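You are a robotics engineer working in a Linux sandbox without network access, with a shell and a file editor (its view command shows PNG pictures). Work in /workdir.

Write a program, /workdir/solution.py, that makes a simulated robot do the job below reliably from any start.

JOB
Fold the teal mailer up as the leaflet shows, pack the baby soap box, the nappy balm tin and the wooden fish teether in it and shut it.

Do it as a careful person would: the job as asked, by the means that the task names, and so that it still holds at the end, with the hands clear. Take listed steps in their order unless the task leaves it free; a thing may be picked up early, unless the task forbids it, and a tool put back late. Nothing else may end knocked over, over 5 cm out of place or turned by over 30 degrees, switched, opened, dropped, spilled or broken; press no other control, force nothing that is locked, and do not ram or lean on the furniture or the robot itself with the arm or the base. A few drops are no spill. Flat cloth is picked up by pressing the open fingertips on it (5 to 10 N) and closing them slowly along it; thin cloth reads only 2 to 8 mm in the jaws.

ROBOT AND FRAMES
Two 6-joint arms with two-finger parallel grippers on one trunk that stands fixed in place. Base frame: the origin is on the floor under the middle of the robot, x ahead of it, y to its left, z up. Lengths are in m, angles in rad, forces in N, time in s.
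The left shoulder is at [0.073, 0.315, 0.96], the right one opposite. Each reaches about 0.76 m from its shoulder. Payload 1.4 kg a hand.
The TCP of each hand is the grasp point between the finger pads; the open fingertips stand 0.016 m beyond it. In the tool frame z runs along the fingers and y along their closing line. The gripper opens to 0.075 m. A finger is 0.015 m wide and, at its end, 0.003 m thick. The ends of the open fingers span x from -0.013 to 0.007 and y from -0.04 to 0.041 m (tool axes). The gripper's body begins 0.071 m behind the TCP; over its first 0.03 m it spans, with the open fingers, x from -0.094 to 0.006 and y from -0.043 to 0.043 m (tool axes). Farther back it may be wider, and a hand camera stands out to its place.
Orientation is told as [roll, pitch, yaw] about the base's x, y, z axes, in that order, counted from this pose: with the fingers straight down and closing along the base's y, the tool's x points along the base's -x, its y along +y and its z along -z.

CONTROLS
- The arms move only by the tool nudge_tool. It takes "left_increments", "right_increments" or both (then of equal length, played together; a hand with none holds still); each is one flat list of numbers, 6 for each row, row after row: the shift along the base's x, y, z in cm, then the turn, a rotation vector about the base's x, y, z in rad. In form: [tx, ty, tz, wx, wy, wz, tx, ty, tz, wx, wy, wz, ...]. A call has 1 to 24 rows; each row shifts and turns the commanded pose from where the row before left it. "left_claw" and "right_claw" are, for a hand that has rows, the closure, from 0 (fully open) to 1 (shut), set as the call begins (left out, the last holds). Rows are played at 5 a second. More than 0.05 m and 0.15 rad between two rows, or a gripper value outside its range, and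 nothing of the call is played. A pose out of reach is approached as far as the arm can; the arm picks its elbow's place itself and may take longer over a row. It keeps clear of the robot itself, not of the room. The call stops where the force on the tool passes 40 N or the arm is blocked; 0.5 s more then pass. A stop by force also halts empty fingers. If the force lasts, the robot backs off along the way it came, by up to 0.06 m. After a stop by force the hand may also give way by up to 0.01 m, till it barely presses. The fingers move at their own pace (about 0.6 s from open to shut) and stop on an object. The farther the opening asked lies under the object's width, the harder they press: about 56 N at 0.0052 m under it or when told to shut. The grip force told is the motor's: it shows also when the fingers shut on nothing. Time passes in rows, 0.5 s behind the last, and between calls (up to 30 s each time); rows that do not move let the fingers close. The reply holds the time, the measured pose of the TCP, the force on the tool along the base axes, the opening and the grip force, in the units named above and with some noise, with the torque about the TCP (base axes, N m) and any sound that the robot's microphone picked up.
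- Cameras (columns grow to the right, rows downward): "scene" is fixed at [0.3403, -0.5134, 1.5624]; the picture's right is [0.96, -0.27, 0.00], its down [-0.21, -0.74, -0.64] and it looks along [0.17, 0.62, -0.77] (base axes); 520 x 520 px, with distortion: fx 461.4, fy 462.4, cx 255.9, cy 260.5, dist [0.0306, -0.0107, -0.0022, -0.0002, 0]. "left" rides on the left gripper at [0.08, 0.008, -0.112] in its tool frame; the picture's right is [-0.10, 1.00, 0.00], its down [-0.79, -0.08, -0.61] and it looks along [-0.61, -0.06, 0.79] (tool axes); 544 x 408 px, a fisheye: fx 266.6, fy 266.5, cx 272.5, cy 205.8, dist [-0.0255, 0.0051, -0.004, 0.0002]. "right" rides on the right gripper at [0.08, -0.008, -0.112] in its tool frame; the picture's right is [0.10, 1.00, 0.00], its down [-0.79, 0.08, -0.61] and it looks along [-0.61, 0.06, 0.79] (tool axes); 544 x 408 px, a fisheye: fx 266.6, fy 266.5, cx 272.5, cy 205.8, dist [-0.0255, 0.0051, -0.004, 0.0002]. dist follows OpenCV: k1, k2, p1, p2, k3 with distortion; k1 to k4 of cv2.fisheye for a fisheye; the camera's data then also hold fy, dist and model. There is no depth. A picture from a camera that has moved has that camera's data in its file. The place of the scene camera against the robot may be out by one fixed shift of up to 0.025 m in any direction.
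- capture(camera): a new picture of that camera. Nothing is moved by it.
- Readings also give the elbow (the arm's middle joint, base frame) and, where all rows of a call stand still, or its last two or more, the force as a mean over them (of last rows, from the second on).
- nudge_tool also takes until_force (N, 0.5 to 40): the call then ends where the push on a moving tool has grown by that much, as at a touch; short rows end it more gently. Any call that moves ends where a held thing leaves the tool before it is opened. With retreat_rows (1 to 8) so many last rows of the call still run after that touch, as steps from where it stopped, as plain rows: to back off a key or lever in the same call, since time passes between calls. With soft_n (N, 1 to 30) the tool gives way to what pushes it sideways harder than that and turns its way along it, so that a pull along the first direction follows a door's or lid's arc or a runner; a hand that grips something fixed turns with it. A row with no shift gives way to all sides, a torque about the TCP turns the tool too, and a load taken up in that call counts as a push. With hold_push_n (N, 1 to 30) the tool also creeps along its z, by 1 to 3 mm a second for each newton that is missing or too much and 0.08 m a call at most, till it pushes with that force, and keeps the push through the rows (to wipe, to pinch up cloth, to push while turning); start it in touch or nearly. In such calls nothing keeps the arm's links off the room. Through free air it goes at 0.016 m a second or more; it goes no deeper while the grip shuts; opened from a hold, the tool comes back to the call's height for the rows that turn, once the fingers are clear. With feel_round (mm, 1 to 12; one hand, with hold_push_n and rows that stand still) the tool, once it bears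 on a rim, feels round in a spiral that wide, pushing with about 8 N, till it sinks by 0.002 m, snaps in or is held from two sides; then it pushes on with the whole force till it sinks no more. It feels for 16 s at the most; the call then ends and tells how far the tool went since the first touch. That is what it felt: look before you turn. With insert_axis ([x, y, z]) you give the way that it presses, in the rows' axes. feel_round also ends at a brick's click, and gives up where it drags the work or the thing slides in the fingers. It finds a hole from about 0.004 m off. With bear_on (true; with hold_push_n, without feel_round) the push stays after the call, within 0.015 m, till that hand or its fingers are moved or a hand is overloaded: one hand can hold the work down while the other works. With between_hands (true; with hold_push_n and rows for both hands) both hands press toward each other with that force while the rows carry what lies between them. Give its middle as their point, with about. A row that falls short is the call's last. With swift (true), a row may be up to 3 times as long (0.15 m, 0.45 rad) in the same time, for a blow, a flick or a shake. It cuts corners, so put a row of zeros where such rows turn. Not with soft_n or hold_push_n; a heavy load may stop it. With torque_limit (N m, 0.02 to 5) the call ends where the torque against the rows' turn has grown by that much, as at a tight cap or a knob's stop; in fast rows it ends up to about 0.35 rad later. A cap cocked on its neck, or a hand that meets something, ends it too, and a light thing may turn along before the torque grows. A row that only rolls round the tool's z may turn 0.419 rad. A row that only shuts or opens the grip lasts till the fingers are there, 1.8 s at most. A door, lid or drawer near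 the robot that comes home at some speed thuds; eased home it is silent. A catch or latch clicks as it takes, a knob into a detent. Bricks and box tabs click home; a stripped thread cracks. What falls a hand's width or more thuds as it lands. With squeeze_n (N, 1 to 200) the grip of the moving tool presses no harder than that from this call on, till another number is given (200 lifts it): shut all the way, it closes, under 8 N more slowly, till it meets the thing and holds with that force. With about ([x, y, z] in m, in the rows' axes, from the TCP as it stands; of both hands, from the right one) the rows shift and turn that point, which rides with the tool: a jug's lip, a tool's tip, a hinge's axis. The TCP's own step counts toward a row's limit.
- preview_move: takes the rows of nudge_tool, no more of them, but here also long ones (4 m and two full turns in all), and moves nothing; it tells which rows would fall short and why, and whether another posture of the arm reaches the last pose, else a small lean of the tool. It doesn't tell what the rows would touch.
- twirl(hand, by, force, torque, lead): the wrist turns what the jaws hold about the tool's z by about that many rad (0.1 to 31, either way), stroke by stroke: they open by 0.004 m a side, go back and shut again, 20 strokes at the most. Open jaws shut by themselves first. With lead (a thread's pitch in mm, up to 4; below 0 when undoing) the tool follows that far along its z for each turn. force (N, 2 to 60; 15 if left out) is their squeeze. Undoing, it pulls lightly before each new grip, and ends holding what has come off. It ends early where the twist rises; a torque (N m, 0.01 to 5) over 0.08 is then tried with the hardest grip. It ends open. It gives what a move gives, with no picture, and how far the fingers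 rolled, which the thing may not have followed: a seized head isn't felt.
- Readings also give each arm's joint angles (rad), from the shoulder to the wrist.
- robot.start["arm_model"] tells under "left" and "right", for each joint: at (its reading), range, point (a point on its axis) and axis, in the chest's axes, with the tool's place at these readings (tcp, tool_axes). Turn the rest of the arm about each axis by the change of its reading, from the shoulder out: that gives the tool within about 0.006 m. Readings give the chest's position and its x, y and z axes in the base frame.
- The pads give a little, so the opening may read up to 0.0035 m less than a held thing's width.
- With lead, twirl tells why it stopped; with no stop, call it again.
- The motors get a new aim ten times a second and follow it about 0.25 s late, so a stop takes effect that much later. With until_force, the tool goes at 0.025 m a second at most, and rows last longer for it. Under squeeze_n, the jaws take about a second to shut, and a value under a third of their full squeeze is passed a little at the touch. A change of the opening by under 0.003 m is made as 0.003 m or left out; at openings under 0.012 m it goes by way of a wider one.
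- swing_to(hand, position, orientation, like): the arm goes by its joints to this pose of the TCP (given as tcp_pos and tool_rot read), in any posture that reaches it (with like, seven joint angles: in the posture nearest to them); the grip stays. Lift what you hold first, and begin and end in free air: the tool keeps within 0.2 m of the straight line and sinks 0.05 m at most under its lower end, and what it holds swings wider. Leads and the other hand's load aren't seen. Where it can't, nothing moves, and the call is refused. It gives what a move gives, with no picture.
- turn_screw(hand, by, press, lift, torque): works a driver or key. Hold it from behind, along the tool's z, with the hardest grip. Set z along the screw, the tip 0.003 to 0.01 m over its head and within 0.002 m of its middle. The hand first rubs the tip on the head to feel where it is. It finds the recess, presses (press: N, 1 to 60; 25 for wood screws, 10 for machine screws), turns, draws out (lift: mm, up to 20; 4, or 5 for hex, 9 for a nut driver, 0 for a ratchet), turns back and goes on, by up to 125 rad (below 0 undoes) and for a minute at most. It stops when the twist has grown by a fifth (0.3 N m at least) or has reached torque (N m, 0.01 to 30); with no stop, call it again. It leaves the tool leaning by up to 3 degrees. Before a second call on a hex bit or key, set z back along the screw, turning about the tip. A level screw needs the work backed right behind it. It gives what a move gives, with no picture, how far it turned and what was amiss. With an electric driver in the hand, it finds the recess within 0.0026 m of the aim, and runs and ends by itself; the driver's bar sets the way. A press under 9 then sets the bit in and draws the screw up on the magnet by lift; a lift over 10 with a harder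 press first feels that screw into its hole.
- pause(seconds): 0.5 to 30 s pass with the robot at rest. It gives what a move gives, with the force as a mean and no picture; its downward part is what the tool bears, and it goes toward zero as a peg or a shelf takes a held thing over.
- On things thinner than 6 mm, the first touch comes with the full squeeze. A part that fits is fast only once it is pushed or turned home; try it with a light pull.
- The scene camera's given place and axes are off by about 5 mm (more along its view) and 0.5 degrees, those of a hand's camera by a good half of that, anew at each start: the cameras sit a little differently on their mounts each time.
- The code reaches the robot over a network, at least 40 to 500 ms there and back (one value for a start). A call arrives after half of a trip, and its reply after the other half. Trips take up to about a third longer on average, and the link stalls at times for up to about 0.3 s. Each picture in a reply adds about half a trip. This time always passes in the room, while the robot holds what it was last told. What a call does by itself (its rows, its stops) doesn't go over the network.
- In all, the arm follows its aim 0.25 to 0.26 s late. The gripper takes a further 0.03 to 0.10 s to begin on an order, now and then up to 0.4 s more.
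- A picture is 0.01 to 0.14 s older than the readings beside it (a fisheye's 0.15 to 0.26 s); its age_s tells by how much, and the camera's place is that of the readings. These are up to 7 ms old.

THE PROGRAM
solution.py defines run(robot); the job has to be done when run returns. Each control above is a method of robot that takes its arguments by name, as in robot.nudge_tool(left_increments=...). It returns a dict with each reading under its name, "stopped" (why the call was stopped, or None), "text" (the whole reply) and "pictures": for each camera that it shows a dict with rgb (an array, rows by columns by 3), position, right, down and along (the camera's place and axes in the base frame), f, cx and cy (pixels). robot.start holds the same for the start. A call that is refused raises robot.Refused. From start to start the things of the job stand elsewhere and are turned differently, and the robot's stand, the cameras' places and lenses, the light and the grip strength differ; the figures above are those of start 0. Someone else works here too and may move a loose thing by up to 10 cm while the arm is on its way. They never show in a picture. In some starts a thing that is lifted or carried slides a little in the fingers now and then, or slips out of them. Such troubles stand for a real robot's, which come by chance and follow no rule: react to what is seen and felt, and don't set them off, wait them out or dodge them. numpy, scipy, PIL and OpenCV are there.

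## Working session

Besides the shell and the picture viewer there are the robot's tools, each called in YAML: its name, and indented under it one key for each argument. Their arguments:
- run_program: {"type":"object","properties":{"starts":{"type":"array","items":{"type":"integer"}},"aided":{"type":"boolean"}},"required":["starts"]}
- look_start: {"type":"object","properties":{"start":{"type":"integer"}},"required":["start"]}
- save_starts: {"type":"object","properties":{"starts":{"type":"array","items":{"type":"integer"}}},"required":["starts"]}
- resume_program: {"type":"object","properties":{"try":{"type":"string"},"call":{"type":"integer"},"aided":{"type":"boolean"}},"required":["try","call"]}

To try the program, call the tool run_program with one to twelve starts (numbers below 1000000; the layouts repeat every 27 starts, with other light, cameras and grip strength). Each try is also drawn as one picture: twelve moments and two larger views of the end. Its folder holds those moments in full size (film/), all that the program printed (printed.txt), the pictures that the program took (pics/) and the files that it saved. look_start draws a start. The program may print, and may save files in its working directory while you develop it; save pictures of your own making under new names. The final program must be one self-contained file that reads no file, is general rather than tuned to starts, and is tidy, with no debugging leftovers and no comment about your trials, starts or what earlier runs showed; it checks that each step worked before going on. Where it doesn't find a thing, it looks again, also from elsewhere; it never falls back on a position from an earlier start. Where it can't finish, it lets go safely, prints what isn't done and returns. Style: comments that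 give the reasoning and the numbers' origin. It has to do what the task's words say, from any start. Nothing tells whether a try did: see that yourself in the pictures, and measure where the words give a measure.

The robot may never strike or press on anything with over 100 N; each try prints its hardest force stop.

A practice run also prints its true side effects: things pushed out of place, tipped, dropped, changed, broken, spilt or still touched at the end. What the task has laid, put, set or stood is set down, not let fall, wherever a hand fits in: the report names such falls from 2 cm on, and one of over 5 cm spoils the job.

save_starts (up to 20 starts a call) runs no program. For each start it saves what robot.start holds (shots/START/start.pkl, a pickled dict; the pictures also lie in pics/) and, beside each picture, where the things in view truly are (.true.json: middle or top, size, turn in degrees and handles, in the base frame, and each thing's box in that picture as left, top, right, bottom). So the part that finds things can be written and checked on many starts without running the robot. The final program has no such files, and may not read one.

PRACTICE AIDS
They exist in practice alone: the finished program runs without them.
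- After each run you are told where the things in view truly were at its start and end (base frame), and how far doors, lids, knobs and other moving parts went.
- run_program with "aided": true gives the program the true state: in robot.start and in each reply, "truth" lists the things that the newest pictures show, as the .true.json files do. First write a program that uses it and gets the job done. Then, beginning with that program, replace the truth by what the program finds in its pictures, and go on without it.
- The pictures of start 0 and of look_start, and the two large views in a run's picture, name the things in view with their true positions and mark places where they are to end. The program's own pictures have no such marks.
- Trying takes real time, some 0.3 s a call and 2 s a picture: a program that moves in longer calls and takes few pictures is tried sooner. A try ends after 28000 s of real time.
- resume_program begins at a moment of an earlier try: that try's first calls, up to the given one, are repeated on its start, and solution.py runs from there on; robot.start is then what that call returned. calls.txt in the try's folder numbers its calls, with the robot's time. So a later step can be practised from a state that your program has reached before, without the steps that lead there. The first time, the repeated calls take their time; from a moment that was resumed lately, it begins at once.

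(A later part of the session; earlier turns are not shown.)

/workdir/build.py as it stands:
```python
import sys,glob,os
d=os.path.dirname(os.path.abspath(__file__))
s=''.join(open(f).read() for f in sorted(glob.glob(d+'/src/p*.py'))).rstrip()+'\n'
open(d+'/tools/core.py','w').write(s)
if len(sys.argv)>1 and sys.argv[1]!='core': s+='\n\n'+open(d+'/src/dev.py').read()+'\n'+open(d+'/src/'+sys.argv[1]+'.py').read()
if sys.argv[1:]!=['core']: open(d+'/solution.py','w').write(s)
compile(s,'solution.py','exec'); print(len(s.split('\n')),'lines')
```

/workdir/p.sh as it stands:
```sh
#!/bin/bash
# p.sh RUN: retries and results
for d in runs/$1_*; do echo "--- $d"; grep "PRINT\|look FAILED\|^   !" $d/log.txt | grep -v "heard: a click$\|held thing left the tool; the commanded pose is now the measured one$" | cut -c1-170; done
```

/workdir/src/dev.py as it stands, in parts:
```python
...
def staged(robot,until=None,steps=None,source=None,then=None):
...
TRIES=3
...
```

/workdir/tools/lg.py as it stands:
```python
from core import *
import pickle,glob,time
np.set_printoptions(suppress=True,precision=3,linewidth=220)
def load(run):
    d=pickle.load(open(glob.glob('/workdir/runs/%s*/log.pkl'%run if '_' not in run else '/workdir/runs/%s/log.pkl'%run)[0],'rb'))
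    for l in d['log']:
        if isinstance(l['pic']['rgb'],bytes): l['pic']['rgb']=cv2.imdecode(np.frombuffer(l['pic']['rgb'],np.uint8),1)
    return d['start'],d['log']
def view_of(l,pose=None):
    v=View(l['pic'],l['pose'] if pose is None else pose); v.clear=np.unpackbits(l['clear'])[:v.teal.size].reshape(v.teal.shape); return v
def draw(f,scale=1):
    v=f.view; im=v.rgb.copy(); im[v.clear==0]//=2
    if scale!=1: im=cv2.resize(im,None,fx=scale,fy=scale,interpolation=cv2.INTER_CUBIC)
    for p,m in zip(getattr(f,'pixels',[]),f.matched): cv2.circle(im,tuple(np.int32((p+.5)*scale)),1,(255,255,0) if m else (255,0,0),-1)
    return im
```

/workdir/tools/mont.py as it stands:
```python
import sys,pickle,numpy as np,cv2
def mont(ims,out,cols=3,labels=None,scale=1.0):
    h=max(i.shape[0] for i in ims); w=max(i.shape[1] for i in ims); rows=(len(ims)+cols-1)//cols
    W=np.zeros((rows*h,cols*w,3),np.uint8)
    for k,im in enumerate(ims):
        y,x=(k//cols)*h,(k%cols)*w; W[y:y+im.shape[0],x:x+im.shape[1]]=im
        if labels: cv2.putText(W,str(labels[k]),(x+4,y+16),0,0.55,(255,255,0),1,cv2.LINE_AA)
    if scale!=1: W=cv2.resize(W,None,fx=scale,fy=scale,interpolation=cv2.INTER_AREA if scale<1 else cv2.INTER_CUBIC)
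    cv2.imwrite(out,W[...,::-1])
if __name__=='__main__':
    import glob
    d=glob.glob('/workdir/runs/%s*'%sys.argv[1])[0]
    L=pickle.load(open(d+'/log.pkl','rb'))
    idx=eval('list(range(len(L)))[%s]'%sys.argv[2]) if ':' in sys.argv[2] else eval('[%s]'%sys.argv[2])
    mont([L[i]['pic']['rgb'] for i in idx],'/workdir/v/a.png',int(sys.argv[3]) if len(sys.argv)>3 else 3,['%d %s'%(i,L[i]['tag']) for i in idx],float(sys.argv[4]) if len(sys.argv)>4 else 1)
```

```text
truly, at the end (base frame, m): teal mailer middle [0.408, -0.005, 0.741], turned -90.0 degrees; baby soap box middle [0.411, 0.055, 0.752], turned -5.0 degrees; teal mailer inside top [0.412, -0.005, 0.743], turned -90.0 degrees; nappy balm tin middle [0.412, -0.065, 0.752], turned -65.0 degrees; wooden fish teether middle [0.412, -0.006, 0.752], turned 3.0 degrees; teal mailer right wall top middle [0.408, -0.105, 0.799], turned to 92.5 degrees (shut 90.0, open 0.0); teal mailer left wall top middle [0.408, 0.095, 0.799], turned to 92.1 degrees (shut 90.0, open 0.0); teal mailer right outer wall middle [0.408, -0.109, 0.771], turned to 89.5 degrees (shut 90.0, open 0.0); teal mailer right lid wing middle [0.408, -0.097, 0.776], turned to 88.9 degrees (shut 90.0, open 0.0); teal mailer right inner wall middle [0.408, -0.101, 0.771], turned to 86.8 degrees (shut 90.0, open 0.0); teal mailer left outer wall middle [0.408, 0.099, 0.771], turned to 89.5 degrees (shut 90.0, open 0.0); teal mailer left lid wing middle [0.409, 0.087, 0.776], turned to 88.9 degrees (shut 90.0, open 0.0); teal mailer left inner wall middle [0.408, 0.091, 0.771], turned to 87.2 degrees (shut 90.0, open 0.0); teal mailer lid middle [0.408, -0.005, 0.798], turned to 90.8 degrees (shut 90.0, open 0.0); teal mailer front wall middle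 [0.354, -0.005, 0.77], turned to 89.1 degrees (shut 90.0, open 0.0); teal mailer tuck flap middle [0.357, -0.005, 0.77], turned to 88.7 degrees (shut 90.0, open 0.0)
truly, parts that move: teal mailer right wall top turns from 90 (shut) to 0 (open) degrees: 0 at the start, 0 to 99.4 on the way, 92.5 at the end; teal mailer right inner wall turns from 90 (shut) to 0 (open) degrees: 0 at the start, 0 to 105.6 on the way, 86.8 at the end; teal mailer right outer wall turns from 90 (shut) to 0 (open) degrees: 0 at the start, 0 to 90.5 on the way, 89.5 at the end; teal mailer left front ear turns from 90 (shut) to 0 (open) degrees: -0 at the start, -0 to 159.3 on the way, 89.5 at the end; teal mailer left outer wall turns from 90 (shut) to 0 (open) degrees: -0 at the start, -0 to 90.4 on the way, 89.5 at the end; teal mailer left wall top turns from 90 (shut) to 0 (open) degrees: 0 at the start, 0 to 96.8 on the way, 92.1 at the end; teal mailer left inner wall turns from 90 (shut) to 0 (open) degrees: 0 at the start, 0 to 110.7 on the way, 87.2 at the end; teal mailer right front ear turns from 90 (shut) to 0 (open) degrees: -0 at the start, -0 to 172 on the way, 89.5 at the end
The mailer is folded, packed and shut.

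start 60: the program ran to its end; ended at 1033 s after 593 calls; force stops 0; side effects: none; picture: runs/133_start60/film.png
truly, at the start (base frame, m): teal mailer middle [0.453, -0.017, 0.741], turned -160.0 degrees; baby soap box middle [0.32, 0.226, 0.749], turned 64.0 degrees; teal mailer inside top [0.454, -0.02, 0.743], turned -160.0 degrees; nappy balm tin middle [0.415, 0.417, 0.749], turned 52.0 degrees; wooden fish teether middle [0.505, -0.428, 0.749], turned -23.0 degrees; teal mailer front wall middle [0.425, 0.061, 0.741], turned to 0.0 degrees (shut 90.0, open 0.0); teal mailer right front ear middle [0.309, 0.019, 0.741], turned to -0.0 degrees (shut 90.0, open 0.0); teal mailer right inner wall middle [0.268, -0.082, 0.741], turned to 0.0 degrees (shut 90.0, open 0.0); teal mailer right wall top middle [0.297, -0.072, 0.741], turned to 0.0 degrees (shut 90.0, open 0.0); teal mailer left front ear middle [0.542, 0.102, 0.741], turned to -0.0 degrees (shut 90.0, open 0.0); teal mailer right outer wall middle [0.328, -0.061, 0.741], turned to -0.0 degrees (shut 90.0, open 0.0); teal mailer right back ear middle [0.364, -0.135, 0.741], turned to 0.0 degrees (shut 90.0, open 0.0); teal mailer right lid wing middle [0.401, -0.21, 0.741], turned to 0.0 degrees (shut 90.0, open 0.0); teal mailer left outer wall middle [0.578, 0.028, 0.741], turned to -0.0 degrees (shut 90.0, open 0.0); teal mailer left wall top middle [0.608, 0.039, 0.741], turned to 0.0 degrees (shut 90.0, open 0.0); teal mailer back wall middle [0.481, -0.095, 0.741], turned to -0.0 degrees (shut 90.0, open 0.0)
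truly, at the end (base frame, m): teal mailer middle [0.404, -0.001, 0.741], turned -90.0 degrees; baby soap box middle [0.407, 0.058, 0.752], turned -2.0 degrees; teal mailer inside top [0.408, -0.001, 0.743], turned -90.0 degrees; nappy balm tin middle [0.408, -0.068, 0.752], turned 40.0 degrees; wooden fish teether middle [0.41, -0.001, 0.752], turned 1.0 degrees; teal mailer right wall top middle [0.403, -0.102, 0.799], turned to 93.0 degrees (shut 90.0, open 0.0); teal mailer left wall top middle [0.404, 0.099, 0.799], turned to 92.3 degrees (shut 90.0, open 0.0); teal mailer right outer wall middle [0.403, -0.105, 0.771], turned to 89.5 degrees (shut 90.0, open 0.0); teal mailer left outer wall middle [0.404, 0.102, 0.771], turned to 89.5 degrees (shut 90.0, open 0.0); teal mailer right lid wing middle [0.404, -0.094, 0.776], turned to 88.9 degrees (shut 90.0, open 0.0); teal mailer right inner wall middle [0.403, -0.098, 0.771], turned to 86.3 degrees (shut 90.0, open 0.0); teal mailer left lid wing middle [0.405, 0.091, 0.776], turned to 88.9 degrees (shut 90.0, open 0.0); teal mailer left inner wall middle [0.404, 0.095, 0.771], turned to 87.0 degrees (shut 90.0, open 0.0); teal mailer lid middle [0.404, -0.001, 0.797], turned to 91.1 degrees (shut 90.0, open 0.0); teal mailer front wall middle [0.349, -0.001, 0.77], turned to 89.1 degrees (shut 90.0, open 0.0); teal mailer tuck flap middle [0.352, -0.001, 0.769], turned to 88.4 degrees (shut 90.0, open 0.0)
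truly, parts that move: teal mailer front wall turns from 90 (shut) to 0 (open) degrees: 0 at the start, 0 to 116.2 on the way, 89.1 at the end; teal mailer right front ear turns from 90 (shut) to 0 (open) degrees: -0 at the start, -0 to 172 on the way, 89.5 at the end; teal mailer right inner wall turns from 90 (shut) to 0 (open) degrees: 0 at the start, 0 to 110.5 on the way, 86.3 at the end; teal mailer right wall top turns from 90 (shut) to 0 (open) degrees: 0 at the start, 0 to 100.3 on the way, 93 at the end; teal mailer left front ear turns from 90 (shut) to 0 (open) degrees: -0 at the start, -0 to 161 on the way, 89.5 at the end; teal mailer right outer wall turns from 90 (shut) to 0 (open) degrees: -0 at the start, -0 to 90.4 on the way, 89.5 at the end; teal mailer right back ear turns from 90 (shut) to 0 (open) degrees: 0 at the start, -78.9 to 172 on the way, 89.5 at the end; teal mailer right lid wing turns from 90 (shut) to 0 (open) degrees: 0 at the start, -14.3 to 172 on the way, 88.9 at the end
pack: a move was stopped (stopped in row 9 (left hand): the held thing left the tool; the commanded pose is now the measured one); trying again
The mailer is folded, packed and shut.

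start 61: the program ran to its end; ended at 961 s after 597 calls; force stops 0; side effects: none; picture: runs/133_start61/film.png
truly, at the start (base frame, m): teal mailer middle [0.384, 0.132, 0.741], turned -84.0 degrees; baby soap box middle [0.432, 0.416, 0.749], turned -167.0 degrees; teal mailer inside top [0.388, 0.132, 0.743], turned -84.0 degrees; nappy balm tin middle [0.389, 0.58, 0.749], turned 30.0 degrees; wooden fish teether middle [0.503, -0.342, 0.749], turned -21.0 degrees; teal mailer left front ear middle [0.29, 0.246, 0.741], turned to -0.0 degrees (shut 90.0, open 0.0); teal mailer right front ear middle [0.316, 0.0, 0.741], turned to -0.0 degrees (shut 90.0, open 0.0); teal mailer left wall top middle [0.367, 0.296, 0.741], turned to 0.0 degrees (shut 90.0, open 0.0); teal mailer left outer wall middle [0.37, 0.264, 0.741], turned to -0.0 degrees (shut 90.0, open 0.0); teal mailer left inner wall middle [0.364, 0.327, 0.741], turned to 0.0 degrees (shut 90.0, open 0.0); teal mailer right outer wall middle [0.398, 0.0, 0.741], turned to -0.0 degrees (shut 90.0, open 0.0); teal mailer front wall middle [0.302, 0.123, 0.741], turned to -0.0 degrees (shut 90.0, open 0.0); teal mailer right wall top middle [0.401, -0.032, 0.741], turned to 0.0 degrees (shut 90.0, open 0.0); teal mailer right inner wall middle [0.405, -0.064, 0.741], turned to 0.0 degrees (shut 90.0, open 0.0); teal mailer left back ear middle [0.452, 0.263, 0.741], turned to 0.0 degrees (shut 90.0, open 0.0); teal mailer right back ear middle [0.478, 0.017, 0.741], turned to 0.0 degrees (shut 90.0, open 0.0)
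truly, at the end (base frame, m): teal mailer middle [0.413, -0.006, 0.741], turned -89.0 degrees; baby soap box middle [0.416, 0.053, 0.752], turned 178.0 degrees; teal mailer inside top [0.417, -0.006, 0.743], turned -89.0 degrees; nappy balm tin middle [0.416, -0.068, 0.752], turned 32.0 degrees; wooden fish teether middle [0.418, -0.005, 0.752], turned 1.0 degrees; teal mailer right wall top middle [0.414, -0.107, 0.799], turned to 92.6 degrees (shut 90.0, open 0.0); teal mailer left wall top middle [0.411, 0.094, 0.799], turned to 93.1 degrees (shut 90.0, open 0.0); teal mailer right outer wall middle [0.414, -0.11, 0.771], turned to 89.5 degrees (shut 90.0, open 0.0); teal mailer right lid wing middle [0.415, -0.099, 0.776], turned to 88.9 degrees (shut 90.0, open 0.0); teal mailer right inner wall middle [0.414, -0.103, 0.771], turned to 86.7 degrees (shut 90.0, open 0.0); teal mailer left outer wall middle [0.411, 0.097, 0.771], turned to 89.5 degrees (shut 90.0, open 0.0); teal mailer left inner wall middle [0.411, 0.09, 0.771], turned to 86.2 degrees (shut 90.0, open 0.0); teal mailer lid middle [0.413, -0.006, 0.797], turned to 91.2 degrees (shut 90.0, open 0.0); teal mailer front wall middle [0.358, -0.007, 0.77], turned to 89.1 degrees (shut 90.0, open 0.0); teal mailer tuck flap middle [0.361, -0.007, 0.769], turned to 88.4 degrees (shut 90.0, open 0.0); teal mailer back wall middle [0.466, -0.006, 0.771], turned to 91.3 degrees (shut 90.0, open 0.0)
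truly, parts that move: teal mailer left front ear turns from 90 (shut) to 0 (open) degrees: -0 at the start, -0 to 165.3 on the way, 89.5 at the end; teal mailer right front ear turns from 90 (shut) to 0 (open) degrees: -0 at the start, -0 to 172 on the way, 89.5 at the end; teal mailer left wall top turns from 90 (shut) to 0 (open) degrees: 0 at the start, 0 to 97.9 on the way, 93.1 at the end; teal mailer left outer wall turns from 90 (shut) to 0 (open) degrees: -0 at the start, -0 to 90.5 on the way, 89.5 at the end; teal mailer left inner wall turns from 90 (shut) to 0 (open) degrees: 0 at the start, 0 to 110.4 on the way, 86.2 at the end; teal mailer right outer wall turns from 90 (shut) to 0 (open) degrees: -0 at the start, -0 to 90.4 on the way, 89.5 at the end; teal mailer front wall turns from 90 (shut) to 0 (open) degrees: -0 at the start, -0 to 117 on the way, 89.1 at the end; teal mailer right wall top turns from 90 (shut) to 0 (open) degrees: 0 at the start, 0 to 100.3 on the way, 92.6 at the end
The mailer is folded, packed and shut.

start 62: the program ran to its end; ended at 924 s after 601 calls; force stops 0; side effects: none; picture: runs/133_start62/film.png
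truly, at the start (base frame, m): teal mailer middle [0.377, 0.086, 0.741], turned -57.0 degrees; baby soap box middle [0.595, 0.32, 0.749], turned 46.0 degrees; teal mailer inside top [0.38, 0.088, 0.743], turned -57.0 degrees; nappy balm tin middle [0.454, 0.356, 0.749], turned 54.0 degrees; wooden fish teether middle [0.433, -0.254, 0.749], turned 122.0 degrees; teal mailer left inner wall middle [0.27, 0.252, 0.741], turned to 0.0 degrees (shut 90.0, open 0.0); teal mailer left wall top middle [0.288, 0.225, 0.741], turned to 0.0 degrees (shut 90.0, open 0.0); teal mailer left outer wall middle [0.305, 0.198, 0.741], turned to -0.0 degrees (shut 90.0, open 0.0); teal mailer left back ear middle [0.379, 0.234, 0.741], turned to 0.0 degrees (shut 90.0, open 0.0); teal mailer front wall middle [0.307, 0.041, 0.741], turned to -0.0 degrees (shut 90.0, open 0.0); teal mailer left front ear middle [0.241, 0.146, 0.741], turned to -0.0 degrees (shut 90.0, open 0.0); teal mailer right front ear middle [0.375, -0.062, 0.741], turned to -0.0 degrees (shut 90.0, open 0.0); teal mailer left lid wing middle [0.454, 0.271, 0.741], turned to 0.0 degrees (shut 90.0, open 0.0); teal mailer back wall middle [0.447, 0.131, 0.741], turned to -0.0 degrees (shut 90.0, open 0.0); teal mailer right outer wall middle [0.448, -0.025, 0.741], turned to -0.0 degrees (shut 90.0, open 0.0); teal mailer right wall top middle [0.466, -0.053, 0.741], turned to 0.0 degrees (shut 90.0, open 0.0)
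truly, at the end (base frame, m): teal mailer middle [0.393, -0.003, 0.741], turned -90.0 degrees; baby soap box middle [0.4, 0.054, 0.752], turned -6.0 degrees; teal mailer inside top [0.397, -0.003, 0.743], turned -90.0 degrees; nappy balm tin middle [0.399, -0.067, 0.752], turned 60.0 degrees; wooden fish teether middle [0.394, -0.001, 0.752], turned 180.0 degrees; teal mailer right wall top middle [0.392, -0.104, 0.799], turned to 93.5 degrees (shut 90.0, open 0.0); teal mailer left wall top middle [0.393, 0.097, 0.799], turned to 92.4 degrees (shut 90.0, open 0.0); teal mailer right outer wall middle [0.392, -0.107, 0.771], turned to 89.5 degrees (shut 90.0, open 0.0); teal mailer left outer wall middle [0.393, 0.1, 0.771], turned to 89.5 degrees (shut 90.0, open 0.0); teal mailer right lid wing middle [0.393, -0.096, 0.776], turned to 88.9 degrees (shut 90.0, open 0.0); teal mailer right inner wall middle [0.392, -0.1, 0.771], turned to 85.8 degrees (shut 90.0, open 0.0); teal mailer left inner wall middle [0.393, 0.093, 0.771], turned to 86.9 degrees (shut 90.0, open 0.0); teal mailer lid middle [0.393, -0.003, 0.797], turned to 91.1 degrees (shut 90.0, open 0.0); teal mailer front wall middle [0.338, -0.003, 0.77], turned to 89.1 degrees (shut 90.0, open 0.0); teal mailer tuck flap middle [0.341, -0.003, 0.769], turned to 88.5 degrees (shut 90.0, open 0.0); teal mailer back wall middle [0.446, -0.004, 0.771], turned to 91.3 degrees (shut 90.0, open 0.0)
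truly, parts that move: teal mailer left inner wall turns from 90 (shut) to 0 (open) degrees: 0 at the start, 0 to 110.5 on the way, 86.9 at the end; teal mailer left wall top turns from 90 (shut) to 0 (open) degrees: 0 at the start, 0 to 97.7 on the way, 92.4 at the end; teal mailer left outer wall turns from 90 (shut) to 0 (open) degrees: -0 at the start, -0 to 90.5 on the way, 89.5 at the end; teal mailer left back ear turns from 90 (shut) to 0 (open) degrees: 0 at the start, -40.1 to 164.6 on the way, 89.5 at the end; teal mailer front wall turns from 90 (shut) to 0 (open) degrees: -0 at the start, -0 to 117.4 on the way, 89.1 at the end; teal mailer left front ear turns from 90 (shut) to 0 (open) degrees: -0 at the start, -0 to 161.6 on the way, 89.5 at the end; teal mailer right front ear turns from 90 (shut) to 0 (open) degrees: -0 at the start, -0 to 172 on the way, 89.5 at the end; teal mailer left lid wing turns from 90 (shut) to 0 (open) degrees: 0 at the start, 0 to 169.8 on the way, 88.9 at the end
The mailer is folded, packed and shut.

start 63: the program ran to its end; ended at 866 s after 579 calls; force stops 0; side effects: none; picture: runs/133_start63/film.png
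truly, at the start (base frame, m): teal mailer middle [0.333, 0.003, 0.741], turned -91.0 degrees; baby soap box middle [0.469, 0.451, 0.749], turned 64.0 degrees; teal mailer inside top [0.337, 0.003, 0.743], turned -91.0 degrees; nappy balm tin middle [0.491, 0.267, 0.749], turned -99.0 degrees; wooden fish teether middle [0.286, -0.413, 0.749], turned 152.0 degrees; teal mailer right outer wall middle [0.33, -0.13, 0.741], turned to -0.0 degrees (shut 90.0, open 0.0); teal mailer right wall top middle [0.329, -0.162, 0.741], turned to 0.0 degrees (shut 90.0, open 0.0); teal mailer right front ear middle [0.249, -0.119, 0.741], turned to -0.0 degrees (shut 90.0, open 0.0); teal mailer right inner wall middle [0.329, -0.194, 0.741], turned to 0.0 degrees (shut 90.0, open 0.0); teal mailer right back ear middle [0.412, -0.123, 0.741], turned to 0.0 degrees (shut 90.0, open 0.0); teal mailer left inner wall middle [0.338, 0.199, 0.741], turned to 0.0 degrees (shut 90.0, open 0.0); teal mailer left wall top middle [0.337, 0.167, 0.741], turned to 0.0 degrees (shut 90.0, open 0.0); teal mailer left outer wall middle [0.336, 0.135, 0.741], turned to -0.0 degrees (shut 90.0, open 0.0); teal mailer front wall middle [0.25, 0.005, 0.741], turned to 0.0 degrees (shut 90.0, open 0.0); teal mailer back wall middle [0.416, 0.001, 0.741], turned to -0.0 degrees (shut 90.0, open 0.0); teal mailer left back ear middle [0.418, 0.124, 0.741], turned to 0.0 degrees (shut 90.0, open 0.0)
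truly, at the end (base frame, m): teal mailer middle [0.418, -0.01, 0.741], turned -88.0 degrees; baby soap box middle [0.416, 0.049, 0.752], turned 0.0 degrees; teal mailer inside top [0.422, -0.009, 0.743], turned -88.0 degrees; nappy balm tin middle [0.426, -0.072, 0.752], turned -96.0 degrees; wooden fish teether middle [0.419, -0.008, 0.752], turned -178.0 degrees; teal mailer right wall top middle [0.421, -0.11, 0.799], turned to 93.4 degrees (shut 90.0, open 0.0); teal mailer left wall top middle [0.415, 0.091, 0.799], turned to 93.0 degrees (shut 90.0, open 0.0); teal mailer right outer wall middle [0.421, -0.113, 0.771], turned to 89.5 degrees (shut 90.0, open 0.0); teal mailer right lid wing middle [0.421, -0.102, 0.776], turned to 88.9 degrees (shut 90.0, open 0.0); teal mailer right inner wall middle [0.421, -0.106, 0.771], turned to 85.9 degrees (shut 90.0, open 0.0); teal mailer left outer wall middle [0.415, 0.094, 0.771], turned to 89.5 degrees (shut 90.0, open 0.0); teal mailer left lid wing middle [0.415, 0.083, 0.776], turned to 88.9 degrees (shut 90.0, open 0.0); teal mailer left inner wall middle [0.415, 0.087, 0.771], turned to 86.3 degrees (shut 90.0, open 0.0); teal mailer lid middle [0.418, -0.01, 0.797], turned to 90.9 degrees (shut 90.0, open 0.0); teal mailer front wall middle [0.363, -0.011, 0.77], turned to 89.1 degrees (shut 90.0, open 0.0); teal mailer tuck flap middle [0.366, -0.011, 0.77], turned to 88.7 degrees (shut 90.0, open 0.0)
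truly, parts that move: teal mailer right outer wall turns from 90 (shut) to 0 (open) degrees: -0 at the start, -0 to 90.4 on the way, 89.5 at the end; teal mailer right wall top turns from 90 (shut) to 0 (open) degrees: 0 at the start, 0 to 100.3 on the way, 93.4 at the end; teal mailer right front ear turns from 90 (shut) to 0 (open) degrees: -0 at the start, -0 to 172 on the way, 89.5 at the end; teal mailer right inner wall turns from 90 (shut) to 0 (open) degrees: 0 at the start, 0 to 99.2 on the way, 85.9 at the end; teal mailer right back ear turns from 90 (shut) to 0 (open) degrees: 0 at the start, -78.8 to 168.2 on the way, 89.5 at the end; teal mailer left inner wall turns from 90 (shut) to 0 (open) degrees: 0 at the start, 0 to 110.9 on the way, 86.3 at the end; teal mailer left wall top turns from 90 (shut) to 0 (open) degrees: 0 at the start, 0 to 96 on the way, 93 at the end; teal mailer left outer wall turns from 90 (shut) to 0 (open) degrees: -0 at the start, -0 to 90.5 on the way, 89.5 at the end
The mailer is folded, packed and shut.
```

```bash
cd /workdir && cp solution.py v/solution_133.py && ls runs/133_start56 && ls runs/133_start56/pics | grep png | tail -12 && tail -50 runs/133_start56/calls.txt | tr '\n' ';'
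```

```text
calls.txt
film
film.png
pics
printed.txt
solution.py
519_right.png
528_left.png
538_right.png
548_right.png
555_right.png
563_left.png
575_right.png
583_left.png
595_right.png
603_left.png
615_right.png
627_right.png
532 835.4 s nudge_tool;533 836.2 s nudge_tool;534 837.1 s nudge_tool;535 838.7 s nudge_tool;536 839.7 s nudge_tool;537 841.3 s nudge_tool;538 842.1 s nudge_tool;539 843.5 s nudge_tool;540 847.3 s nudge_tool;541 849.1 s nudge_tool;542 850.2 s pause;543 850.2 s capture;544 866.7 s nudge_tool;545 868.3 s nudge_tool;546 869.1 s nudge_tool;547 870.1 s nudge_tool;548 872.0 s nudge_tool;549 873.0 s pause;550 873.1 s capture;551 883.4 s nudge_tool;552 884.2 s nudge_tool;553 885.0 s nudge_tool;554 886.8 s nudge_tool;555 887.7 s nudge_tool;556 889.3 s nudge_tool;557 890.1 s nudge_tool;558 891.9 s nudge_tool;559 895.7 s nudge_tool;560 897.5 s nudge_tool;561 898.5 s pause;562 898.6 s capture;563 912.1 s nudge_tool;564 912.9 s nudge_tool;565 913.6 s nudge_tool;566 915.2 s nudge_tool;567 916.2 s nudge_tool;568 917.8 s nudge_tool;569 918.8 s nudge_tool;570 920.6 s nudge_tool;571 922.4 s nudge_tool;572 923.5 s pause;573 923.6 s capture;574 937.9 s nudge_tool;575 938.7 s nudge_tool;576 939.5 s nudge_tool;577 941.1 s nudge_tool;578 942.0 s nudge_tool;579 943.6 s nudge_tool;580 944.6 s nudge_tool;581 946.4 s nudge_tool;
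```

View /workdir/runs/133_start56/film.png

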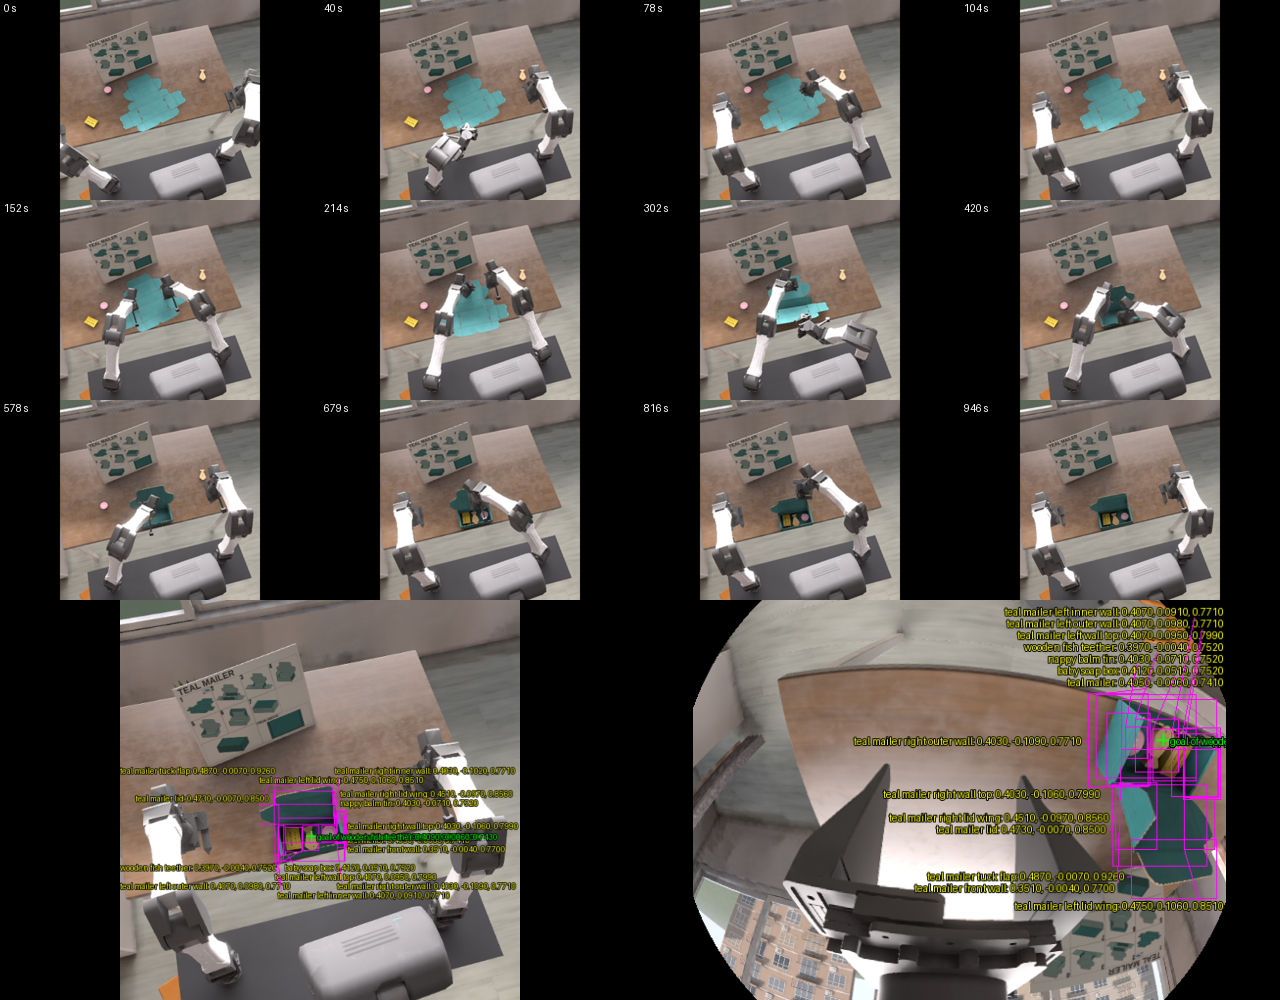

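```bash
cd /workdir && python3 -c "
import cv2,numpy as np
fs=['548_right','555_right','563_left','575_right','583_left','595_right']
im=[cv2.imread('runs/133_start56/pics/%s.png'%f) for f in fs]
cv2.imwrite('v/a.png',np.vstack([np.hstack(im[:3]),np.hstack(im[3:])]))"; grep capture runs/133_start56/calls.txt | tail -12 | tr '\n' ';'
```

```text
470 683.7 s capture;479 694.0 s capture;489 714.3 s capture;498 736.7 s capture;505 746.7 s capture;512 768.6 s capture;524 800.6 s capture;531 822.6 s capture;543 850.2 s capture;550 873.1 s capture;562 898.6 s capture;573 923.6 s capture;
```

View /workdir/v/a.png

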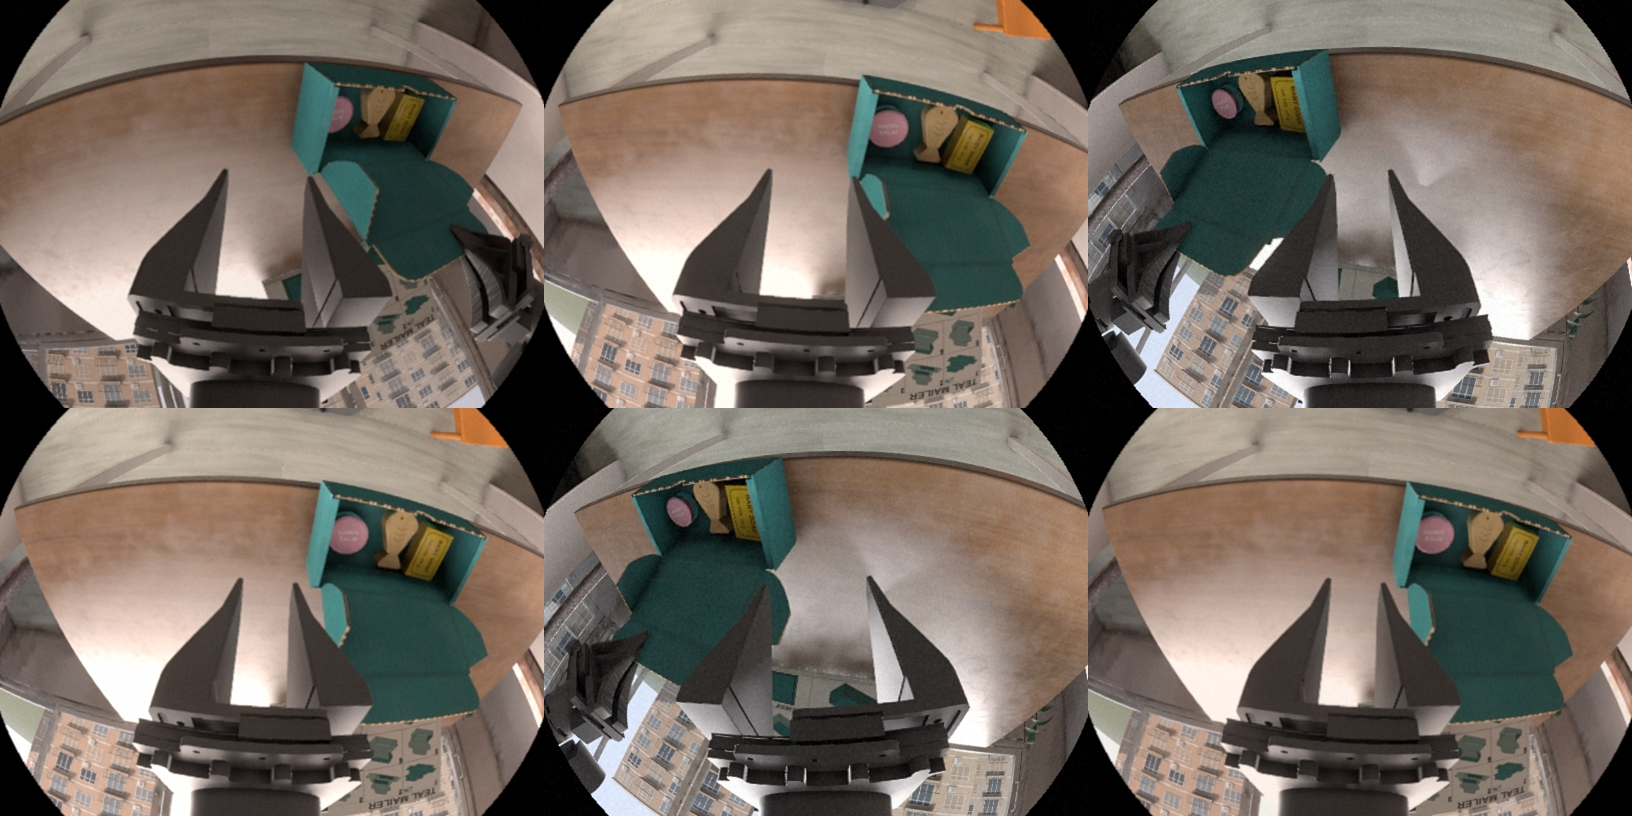

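```bash
cd /workdir && cat > src/x_all.py <<'EOF'
ORACLE=False; TRIES=5
def run(robot): staged(robot)
EOF
python3 build.py x_all; cat tools/sh.py tools/w2.py
```

```text
2164 lines
from lg import *
from mont import mont
import sys
st,log=load(sys.argv[1]); ns=eval('[%s]'%sys.argv[2]) if ':' not in sys.argv[2] else [l['n'] for l in log if int(sys.argv[2].split(':')[0])<=l['n']<=int(sys.argv[2].split(':')[1])]
L=[l for l in log if l['n'] in ns]
mont([l['pic']['rgb'] for l in L],'../v/a.png',int(sys.argv[3]) if len(sys.argv)>3 else 3,['%d %s %s'%(l['n'],l['cam'],l['tag']) for l in L],float(sys.argv[4]) if len(sys.argv)>4 else 1)
from lg import *
from old_measure import old_measure
import sys,os
from multiprocessing import Pool
os.environ['OMP_NUM_THREADS']='1'; cv2.setNumThreads(1)
def job(run):
    rng=np.random.default_rng(len(run)+int(run[-2:])); st,log=load(run); out=[]
    for l in log:
        if 'spreads' not in l or l['box'] is None or l['tilt']>2: continue
        v=view_of(l); box,ang=l['guess']; sp=l['spreads']; true=l['ang']
        if 'outer left' in sp and 'top left' in sp or 'top right' in sp: continue
        ang={**ang,**{k:t for k,t in true.items() if abs(ang.get(k,0)-t)>35 and k not in sp}}
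        cases=[('plain',ang)]; hs=[h for h in sp if sp[h]>4]
        if hs and rng.random()<.25:
            h=hs[rng.integers(len(hs))]; t=true.get(h,0); cases.append(('off '+h,{**ang,h:t+(45 if t<45 else -45)}))
        for c,a in cases:
            r=[]
            for m in (old_measure,measure):
                t0=time.process_time(); f=m(v,box,a,sp,l['slide']); r.append(([(h,round(f.angles[h]),round(true.get(h,0))) for h in sp if abs(f.angles[h]-true.get(h,0))>15],time.process_time()-t0))
            out.append((run,l['n'],l['tag'],c,r))
    return out
if __name__=='__main__':
    runs=[os.path.basename(d) for r in sys.argv[1:] for d in sorted(glob.glob('../runs/%s*'%r))]
    O=sum(Pool(2).map(job,runs,1),[])
    for kind in ('plain','off'):
        S=[o for o in O if o[3].startswith(kind)]
        print(kind,len(S),'wrong old/new',[sum(bool(o[4][k][0]) for o in S) for k in (0,1)],'time',[round(np.mean([o[4][k][1] for o in S]),2) for k in (0,1)],[round(max([o[4][k][1] for o in S]),1) for k in (0,1)])
        for o in S:
            if (o[4][0][0] or o[4][1][0]) if kind=='plain' else bool(o[4][0][0])!=bool(o[4][1][0]): print('  ',*o[:4],o[4][0][0],'->',o[4][1][0])
```

run_program:
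  starts: [56,64]
  aided: true

```text
start 56: the program ran to its end; ended at 930 s after 657 calls; force stops 0; side effects: none; picture: runs/134_start56/film.png
truly, at the start (base frame, m): teal mailer middle [0.475, -0.01, 0.741], turned -78.0 degrees; baby soap box middle [0.482, 0.403, 0.749], turned 49.0 degrees; teal mailer inside top [0.479, -0.009, 0.743], turned -78.0 degrees; nappy balm tin middle [0.683, 0.265, 0.749], turned 96.0 degrees; wooden fish teether middle [0.64, -0.411, 0.749], turned 165.0 degrees; teal mailer right front ear middle [0.422, -0.148, 0.741], turned to -0.0 degrees (shut 90.0, open 0.0); teal mailer left inner wall middle [0.433, 0.182, 0.741], turned to 0.0 degrees (shut 90.0, open 0.0); teal mailer right inner wall middle [0.518, -0.202, 0.741], turned to 0.0 degrees (shut 90.0, open 0.0); teal mailer right wall top middle [0.511, -0.171, 0.741], turned to 0.0 degrees (shut 90.0, open 0.0)
truly, at the end (base frame, m): teal mailer middle [0.4, -0.009, 0.741], turned -91.0 degrees; baby soap box middle [0.407, 0.047, 0.752], turned -6.0 degrees; teal mailer inside top [0.404, -0.009, 0.743], turned -91.0 degrees; nappy balm tin middle [0.402, -0.073, 0.752], turned 102.0 degrees; wooden fish teether middle [0.398, -0.008, 0.752], turned -179.0 degrees; teal mailer right wall top middle [0.398, -0.109, 0.799], turned to 93.9 degrees (shut 90.0, open 0.0); teal mailer left wall top middle [0.402, 0.091, 0.799], turned to 93.1 degrees (shut 90.0, open 0.0); teal mailer right outer wall middle [0.398, -0.113, 0.771], turned to 89.5 degrees (shut 90.0, open 0.0); teal mailer right inner wall middle [0.398, -0.106, 0.771], turned to 85.4 degrees (shut 90.0, open 0.0); teal mailer right lid wing middle [0.399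, -0.101, 0.776], turned to 92.1 degrees (shut 90.0, open 0.0); teal mailer left outer wall middle [0.402, 0.094, 0.771], turned to 89.5 degrees (shut 90.0, open 0.0); teal mailer left inner wall middle [0.402, 0.087, 0.771], turned to 86.2 degrees (shut 90.0, open 0.0); teal mailer left lid wing middle [0.402, 0.083, 0.776], turned to 88.9 degrees (shut 90.0, open 0.0); teal mailer lid middle [0.4, -0.009, 0.797], turned to 91.1 degrees (shut 90.0, open 0.0); teal mailer front wall middle [0.345, -0.008, 0.77], turned to 89.1 degrees (shut 90.0, open 0.0); teal mailer tuck flap middle [0.348, -0.008, 0.769], turned to 88.5 degrees (shut 90.0, open 0.0)
truly, parts that move: teal mailer right front ear turns from 90 (shut) to 0 (open) degrees: -0 at the start, -0 to 172 on the way, 89.5 at the end; teal mailer left inner wall turns from 90 (shut) to 0 (open) degrees: 0 at the start, 0 to 107.5 on the way, 86.2 at the end; teal mailer right inner wall turns from 90 (shut) to 0 (open) degrees: 0 at the start, 0 to 110.7 on the way, 85.4 at the end; teal mailer right wall top turns from 90 (shut) to 0 (open) degrees: 0 at the start, 0 to 100.3 on the way, 93.9 at the end; teal mailer left wall top turns from 90 (shut) to 0 (open) degrees: 0 at the start, 0 to 97.7 on the way, 93.1 at the end; teal mailer left outer wall turns from 90 (shut) to 0 (open) degrees: -0 at the start, -0 to 90.5 on the way, 89.5 at the end; teal mailer left front ear turns from 90 (shut) to 0 (open) degrees: -0 at the start, -0 to 161.2 on the way, 89.5 at the end; teal mailer left back ear turns from 90 (shut) to 0 (open) degrees: 0 at the start, -78.8 to 165.7 on the way, 89.5 at the end
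pack: a move was stopped (stopped in row 2 (left hand): the held thing left the tool; the commanded pose is now the measured one); trying again
ok 657

start 64: the program ran to its end; ended at 933 s after 618 calls; force stops 0; side effects: none; picture: runs/134_start64/film.png
truly, at the start (base frame, m): teal mailer middle [0.413, -0.011, 0.741], turned -132.0 degrees; baby soap box middle [0.349, 0.245, 0.749], turned 103.0 degrees; teal mailer inside top [0.416, -0.014, 0.743], turned -132.0 degrees; nappy balm tin middle [0.468, 0.4, 0.749], turned -142.0 degrees; wooden fish teether middle [0.498, -0.399, 0.749], turned -164.0 degrees; teal mailer right wall top middle [0.302, -0.133, 0.741], turned to 0.0 degrees (shut 90.0, open 0.0); teal mailer left front ear middle [0.436, 0.135, 0.741], turned to -0.0 degrees (shut 90.0, open 0.0); teal mailer right inner wall middle [0.28, -0.156, 0.741], turned to 0.0 degrees (shut 90.0, open 0.0); teal mailer right outer wall middle [0.323, -0.109, 0.741], turned to -0.0 degrees (shut 90.0, open 0.0); teal mailer right back ear middle [0.39, -0.157, 0.741], turned to 0.0 degrees (shut 90.0, open 0.0); teal mailer right front ear middle [0.269, -0.047, 0.741], turned to -0.0 degrees (shut 90.0, open 0.0); teal mailer front wall middle [0.352, 0.045, 0.741], turned to 0.0 degrees (shut 90.0, open 0.0); teal mailer right lid wing middle [0.458, -0.206, 0.741], turned to 0.0 degrees (shut 90.0, open 0.0); teal mailer left outer wall middle [0.502, 0.087, 0.741], turned to -0.0 degrees (shut 90.0, open 0.0); teal mailer left wall top middle [0.524, 0.111, 0.741], turned to 0.0 degrees (shut 90.0, open 0.0); teal mailer back wall middle [0.474, -0.067, 0.741], turned to -0.0 degrees (shut 90.0, open 0.0)
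truly, at the end (base frame, m): teal mailer middle [0.42, -0.008, 0.741], turned -89.0 degrees; baby soap box middle [0.423, 0.049, 0.752], turned 177.0 degrees; teal mailer inside top [0.424, -0.008, 0.743], turned -89.0 degrees; nappy balm tin middle [0.425, -0.071, 0.752], turned -139.0 degrees; wooden fish teether middle [0.422, -0.007, 0.752], turned -178.0 degrees; teal mailer right wall top middle [0.422, -0.109, 0.799], turned to 93.7 degrees (shut 90.0, open 0.0); teal mailer right outer wall middle [0.422, -0.112, 0.771], turned to 89.5 degrees (shut 90.0, open 0.0); teal mailer right lid wing middle [0.422, -0.101, 0.776], turned to 88.9 degrees (shut 90.0, open 0.0); teal mailer right inner wall middle [0.422, -0.105, 0.771], turned to 85.5 degrees (shut 90.0, open 0.0); teal mailer left wall top middle [0.418, 0.092, 0.799], turned to 92.7 degrees (shut 90.0, open 0.0); teal mailer left outer wall middle [0.418, 0.095, 0.771], turned to 89.5 degrees (shut 90.0, open 0.0); teal mailer left inner wall middle [0.418, 0.088, 0.771], turned to 86.6 degrees (shut 90.0, open 0.0); teal mailer lid middle [0.42, -0.008, 0.797], turned to 91.2 degrees (shut 90.0, open 0.0); teal mailer front wall middle [0.365, -0.01, 0.77], turned to 89.1 degrees (shut 90.0, open 0.0); teal mailer tuck flap middle [0.368, -0.009, 0.769], turned to 88.4 degrees (shut 90.0, open 0.0); teal mailer back wall middle [0.473, -0.007, 0.771], turned to 91.3 degrees (shut 90.0, open 0.0)
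truly, parts that move: teal mailer right wall top turns from 90 (shut) to 0 (open) degrees: 0 at the start, 0 to 100.3 on the way, 93.7 at the end; teal mailer left front ear turns from 90 (shut) to 0 (open) degrees: -0 at the start, -0 to 163.2 on the way, 89.5 at the end; teal mailer right inner wall turns from 90 (shut) to 0 (open) degrees: 0 at the start, 0 to 111.1 on the way, 85.5 at the end; teal mailer right outer wall turns from 90 (shut) to 0 (open) degrees: -0 at the start, -0 to 90.4 on the way, 89.5 at the end; teal mailer right back ear turns from 90 (shut) to 0 (open) degrees: 0 at the start, -78.8 to 167.2 on the way, 89.5 at the end; teal mailer right front ear turns from 90 (shut) to 0 (open) degrees: -0 at the start, -0 to 172 on the way, 89.5 at the end; teal mailer front wall turns from 90 (shut) to 0 (open) degrees: 0 at the start, 0 to 116.3 on the way, 89.1 at the end; teal mailer right lid wing turns from 90 (shut) to 0 (open) degrees: 0 at the start, -14.6 to 168.1 on the way, 88.9 at the end
ok 618
```

```bash
cd /workdir && ./p.sh 134; sed -n '/==== pack_fish/,$p' runs/134_start56/log.txt | grep -E "look|====" | cut -c1-200
```

```text
--- runs/134_start56
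   ! 289 heard: click, click
   ! 371 heard: click, click
PRINT pack: a move was stopped (stopped in row 2 (left hand): the held thing left the tool; the commanded pose is now the measured one); trying again
PRINT ok 657
--- runs/134_start64
   ! 281 heard: click, click
   ! 363 heard: click, click
PRINT ok 618
==== pack_fish at call 494, t=684, real 482
#499 look pack right 279/341 err (-0 1 -0.2) moved (-2 -0 -0.4) back 89/89 lid -29/-29 | off:  
#524 look pack right 286/339 err (-0 0 0.1) moved (0 -1 0.4) back 88/89 lid -27/-29 | off:  
==== fold_wing_right at call 526, t=728, real 506
#529 look hold_side right 292/341 err (-2 0 -0.1) moved (-2 0 -0.3) back 88/89 lid -28/-29 tuck -2/0 wr 14/12 wl 1/1 | off:  
#540 look pinch_tuck left 282/329 err (2 3 0.3) moved (4 3 0.5) back 88/89 lid -27/-29 tuck -2/0? wr 12/12 wl 1/1 | off:  
#552 look fold_wing right 304/361 err (-2 2 -0.4) moved (3 -5 -1.2) back 88/91 lid 0/-5 tuck 12/13 wr 6/2 wl 2/1 | off:  
#562 look fold_wing right 341/401 err (-3 1 -0.2) moved (-2 -4 -0.9) back 90/91 lid 1/-1 tuck 5/7 wr 92/95 wl 0/1 | off:  
==== fold_wing_left at call 564, t=781, real 550
#571 look pinch_tuck right 289/338 err (-1 1 0.4) moved (2 -11 0.5) back 89/91 lid -9/-10 tuck 17/13 wr 96/94 wl 3/1 | off:  
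#579 look fold_wing left 267/322 err (3 2 0.7) moved (5 2 0.7) back 90/91 lid -9/-11 tuck 20/19 wr 94/94 wl 3/1 | off:  
#588 look fold_wing left 274/330 err (4 1 0.5) moved (0 2 0.5) back 89/91 lid -6/-8 tuck 18/17 wr 94/94 wl 87/87 | off:  
==== fold_tuck at call 590, t=825, real 586
#593 look hold_side left 261/304 err (2 2 0.6) moved (-2 1 -0.0) back 89/91 lid -7/-8 tuck 16/17 wr 94/94 wl 87/87 | off:  
#609 look fold_tuck right 268/309 err (-1 2 -0.2) moved (-2 0 -0.6) back 90/90 lid -9/-11 tuck 67/65 wr 94/94 wl 90/87 | off:  
==== shut_lid at call 611, t=854, real 616
#624 look lower_lid right 310/341 err (-0 2 -0.1) moved (1 0 0.2) back 92/91 lid 37/40 tuck 69/64 wr 93/94 wl 90/88 | off:  
#635 look tuck_in right 101/117 err (2 3 -0.0) moved (2 1 -0.0) back 91/90 lid 48/50 tuck 130/139 wr 93/94 wl 90/89 | off:  
#654 look see_lid right 351/421 err (-0 -2 0.1) moved (-0 -7 0.5)  | off:  
```

```bash
cd /workdir && cat tools/lg.py; cat runs/133_start56/pics/563_left.json | head -c 900; ls tools
```

```text
from core import *
import pickle,glob,time
np.set_printoptions(suppress=True,precision=3,linewidth=220)
def load(run):
    d=pickle.load(open(glob.glob('/workdir/runs/%s*/log.pkl'%run if '_' not in run else '/workdir/runs/%s/log.pkl'%run)[0],'rb'))
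    for l in d['log']:
        if isinstance(l['pic']['rgb'],bytes): l['pic']['rgb']=cv2.imdecode(np.frombuffer(l['pic']['rgb'],np.uint8),1)
    return d['start'],d['log']
def view_of(l,pose=None):
    v=View(l['pic'],l['pose'] if pose is None else pose); v.clear=np.unpackbits(l['clear'])[:v.teal.size].reshape(v.teal.shape); return v
def draw(f,scale=1):
    v=f.view; im=v.rgb.copy(); im[v.clear==0]//=2
    if scale!=1: im=cv2.resize(im,None,fx=scale,fy=scale,interpolation=cv2.INTER_CUBIC)
    for p,m in zip(getattr(f,'pixels',[]),f.matched): cv2.circle(im,tuple(np.int32((p+.5)*scale)),1,(255,255,0) if m else (255,0,0),-1)
    return im
{"position": [0.2802, 0.2367, 0.9929], "right": [0.1346, 0.9294, -0.3436], "down": [0.6622, 0.1736, 0.7289], "along": [0.7372, -0.3257, -0.592], "f": 266.6, "cx": 272.5, "cy": 205.8, "fy": 266.5, "dist": [-0.0255, 0.0051, -0.004, 0.0002], "model": "fisheye", "age_s": 0.222}__pycache__
base.py
box.py
c1.py
c10.py
c11.py
c2.py
c3.py
c4.py
c5.py
c6.py
c7.py
c8.py
c9.py
cam.py
core.py
dev.py
ed.py
flat.py
geo.py
l1.py
l2.py
l3.py
l4.py
l5.py
l6.py
lg.py
m1.py
m2.py
mg.py
mo.py
mock.py
mont.py
o1.py
old_measure.py
r1.py
rg.py
sh.py
steps.py
sv.py
t1.py
t2.py
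tab.py
w1.py
w2.py
```

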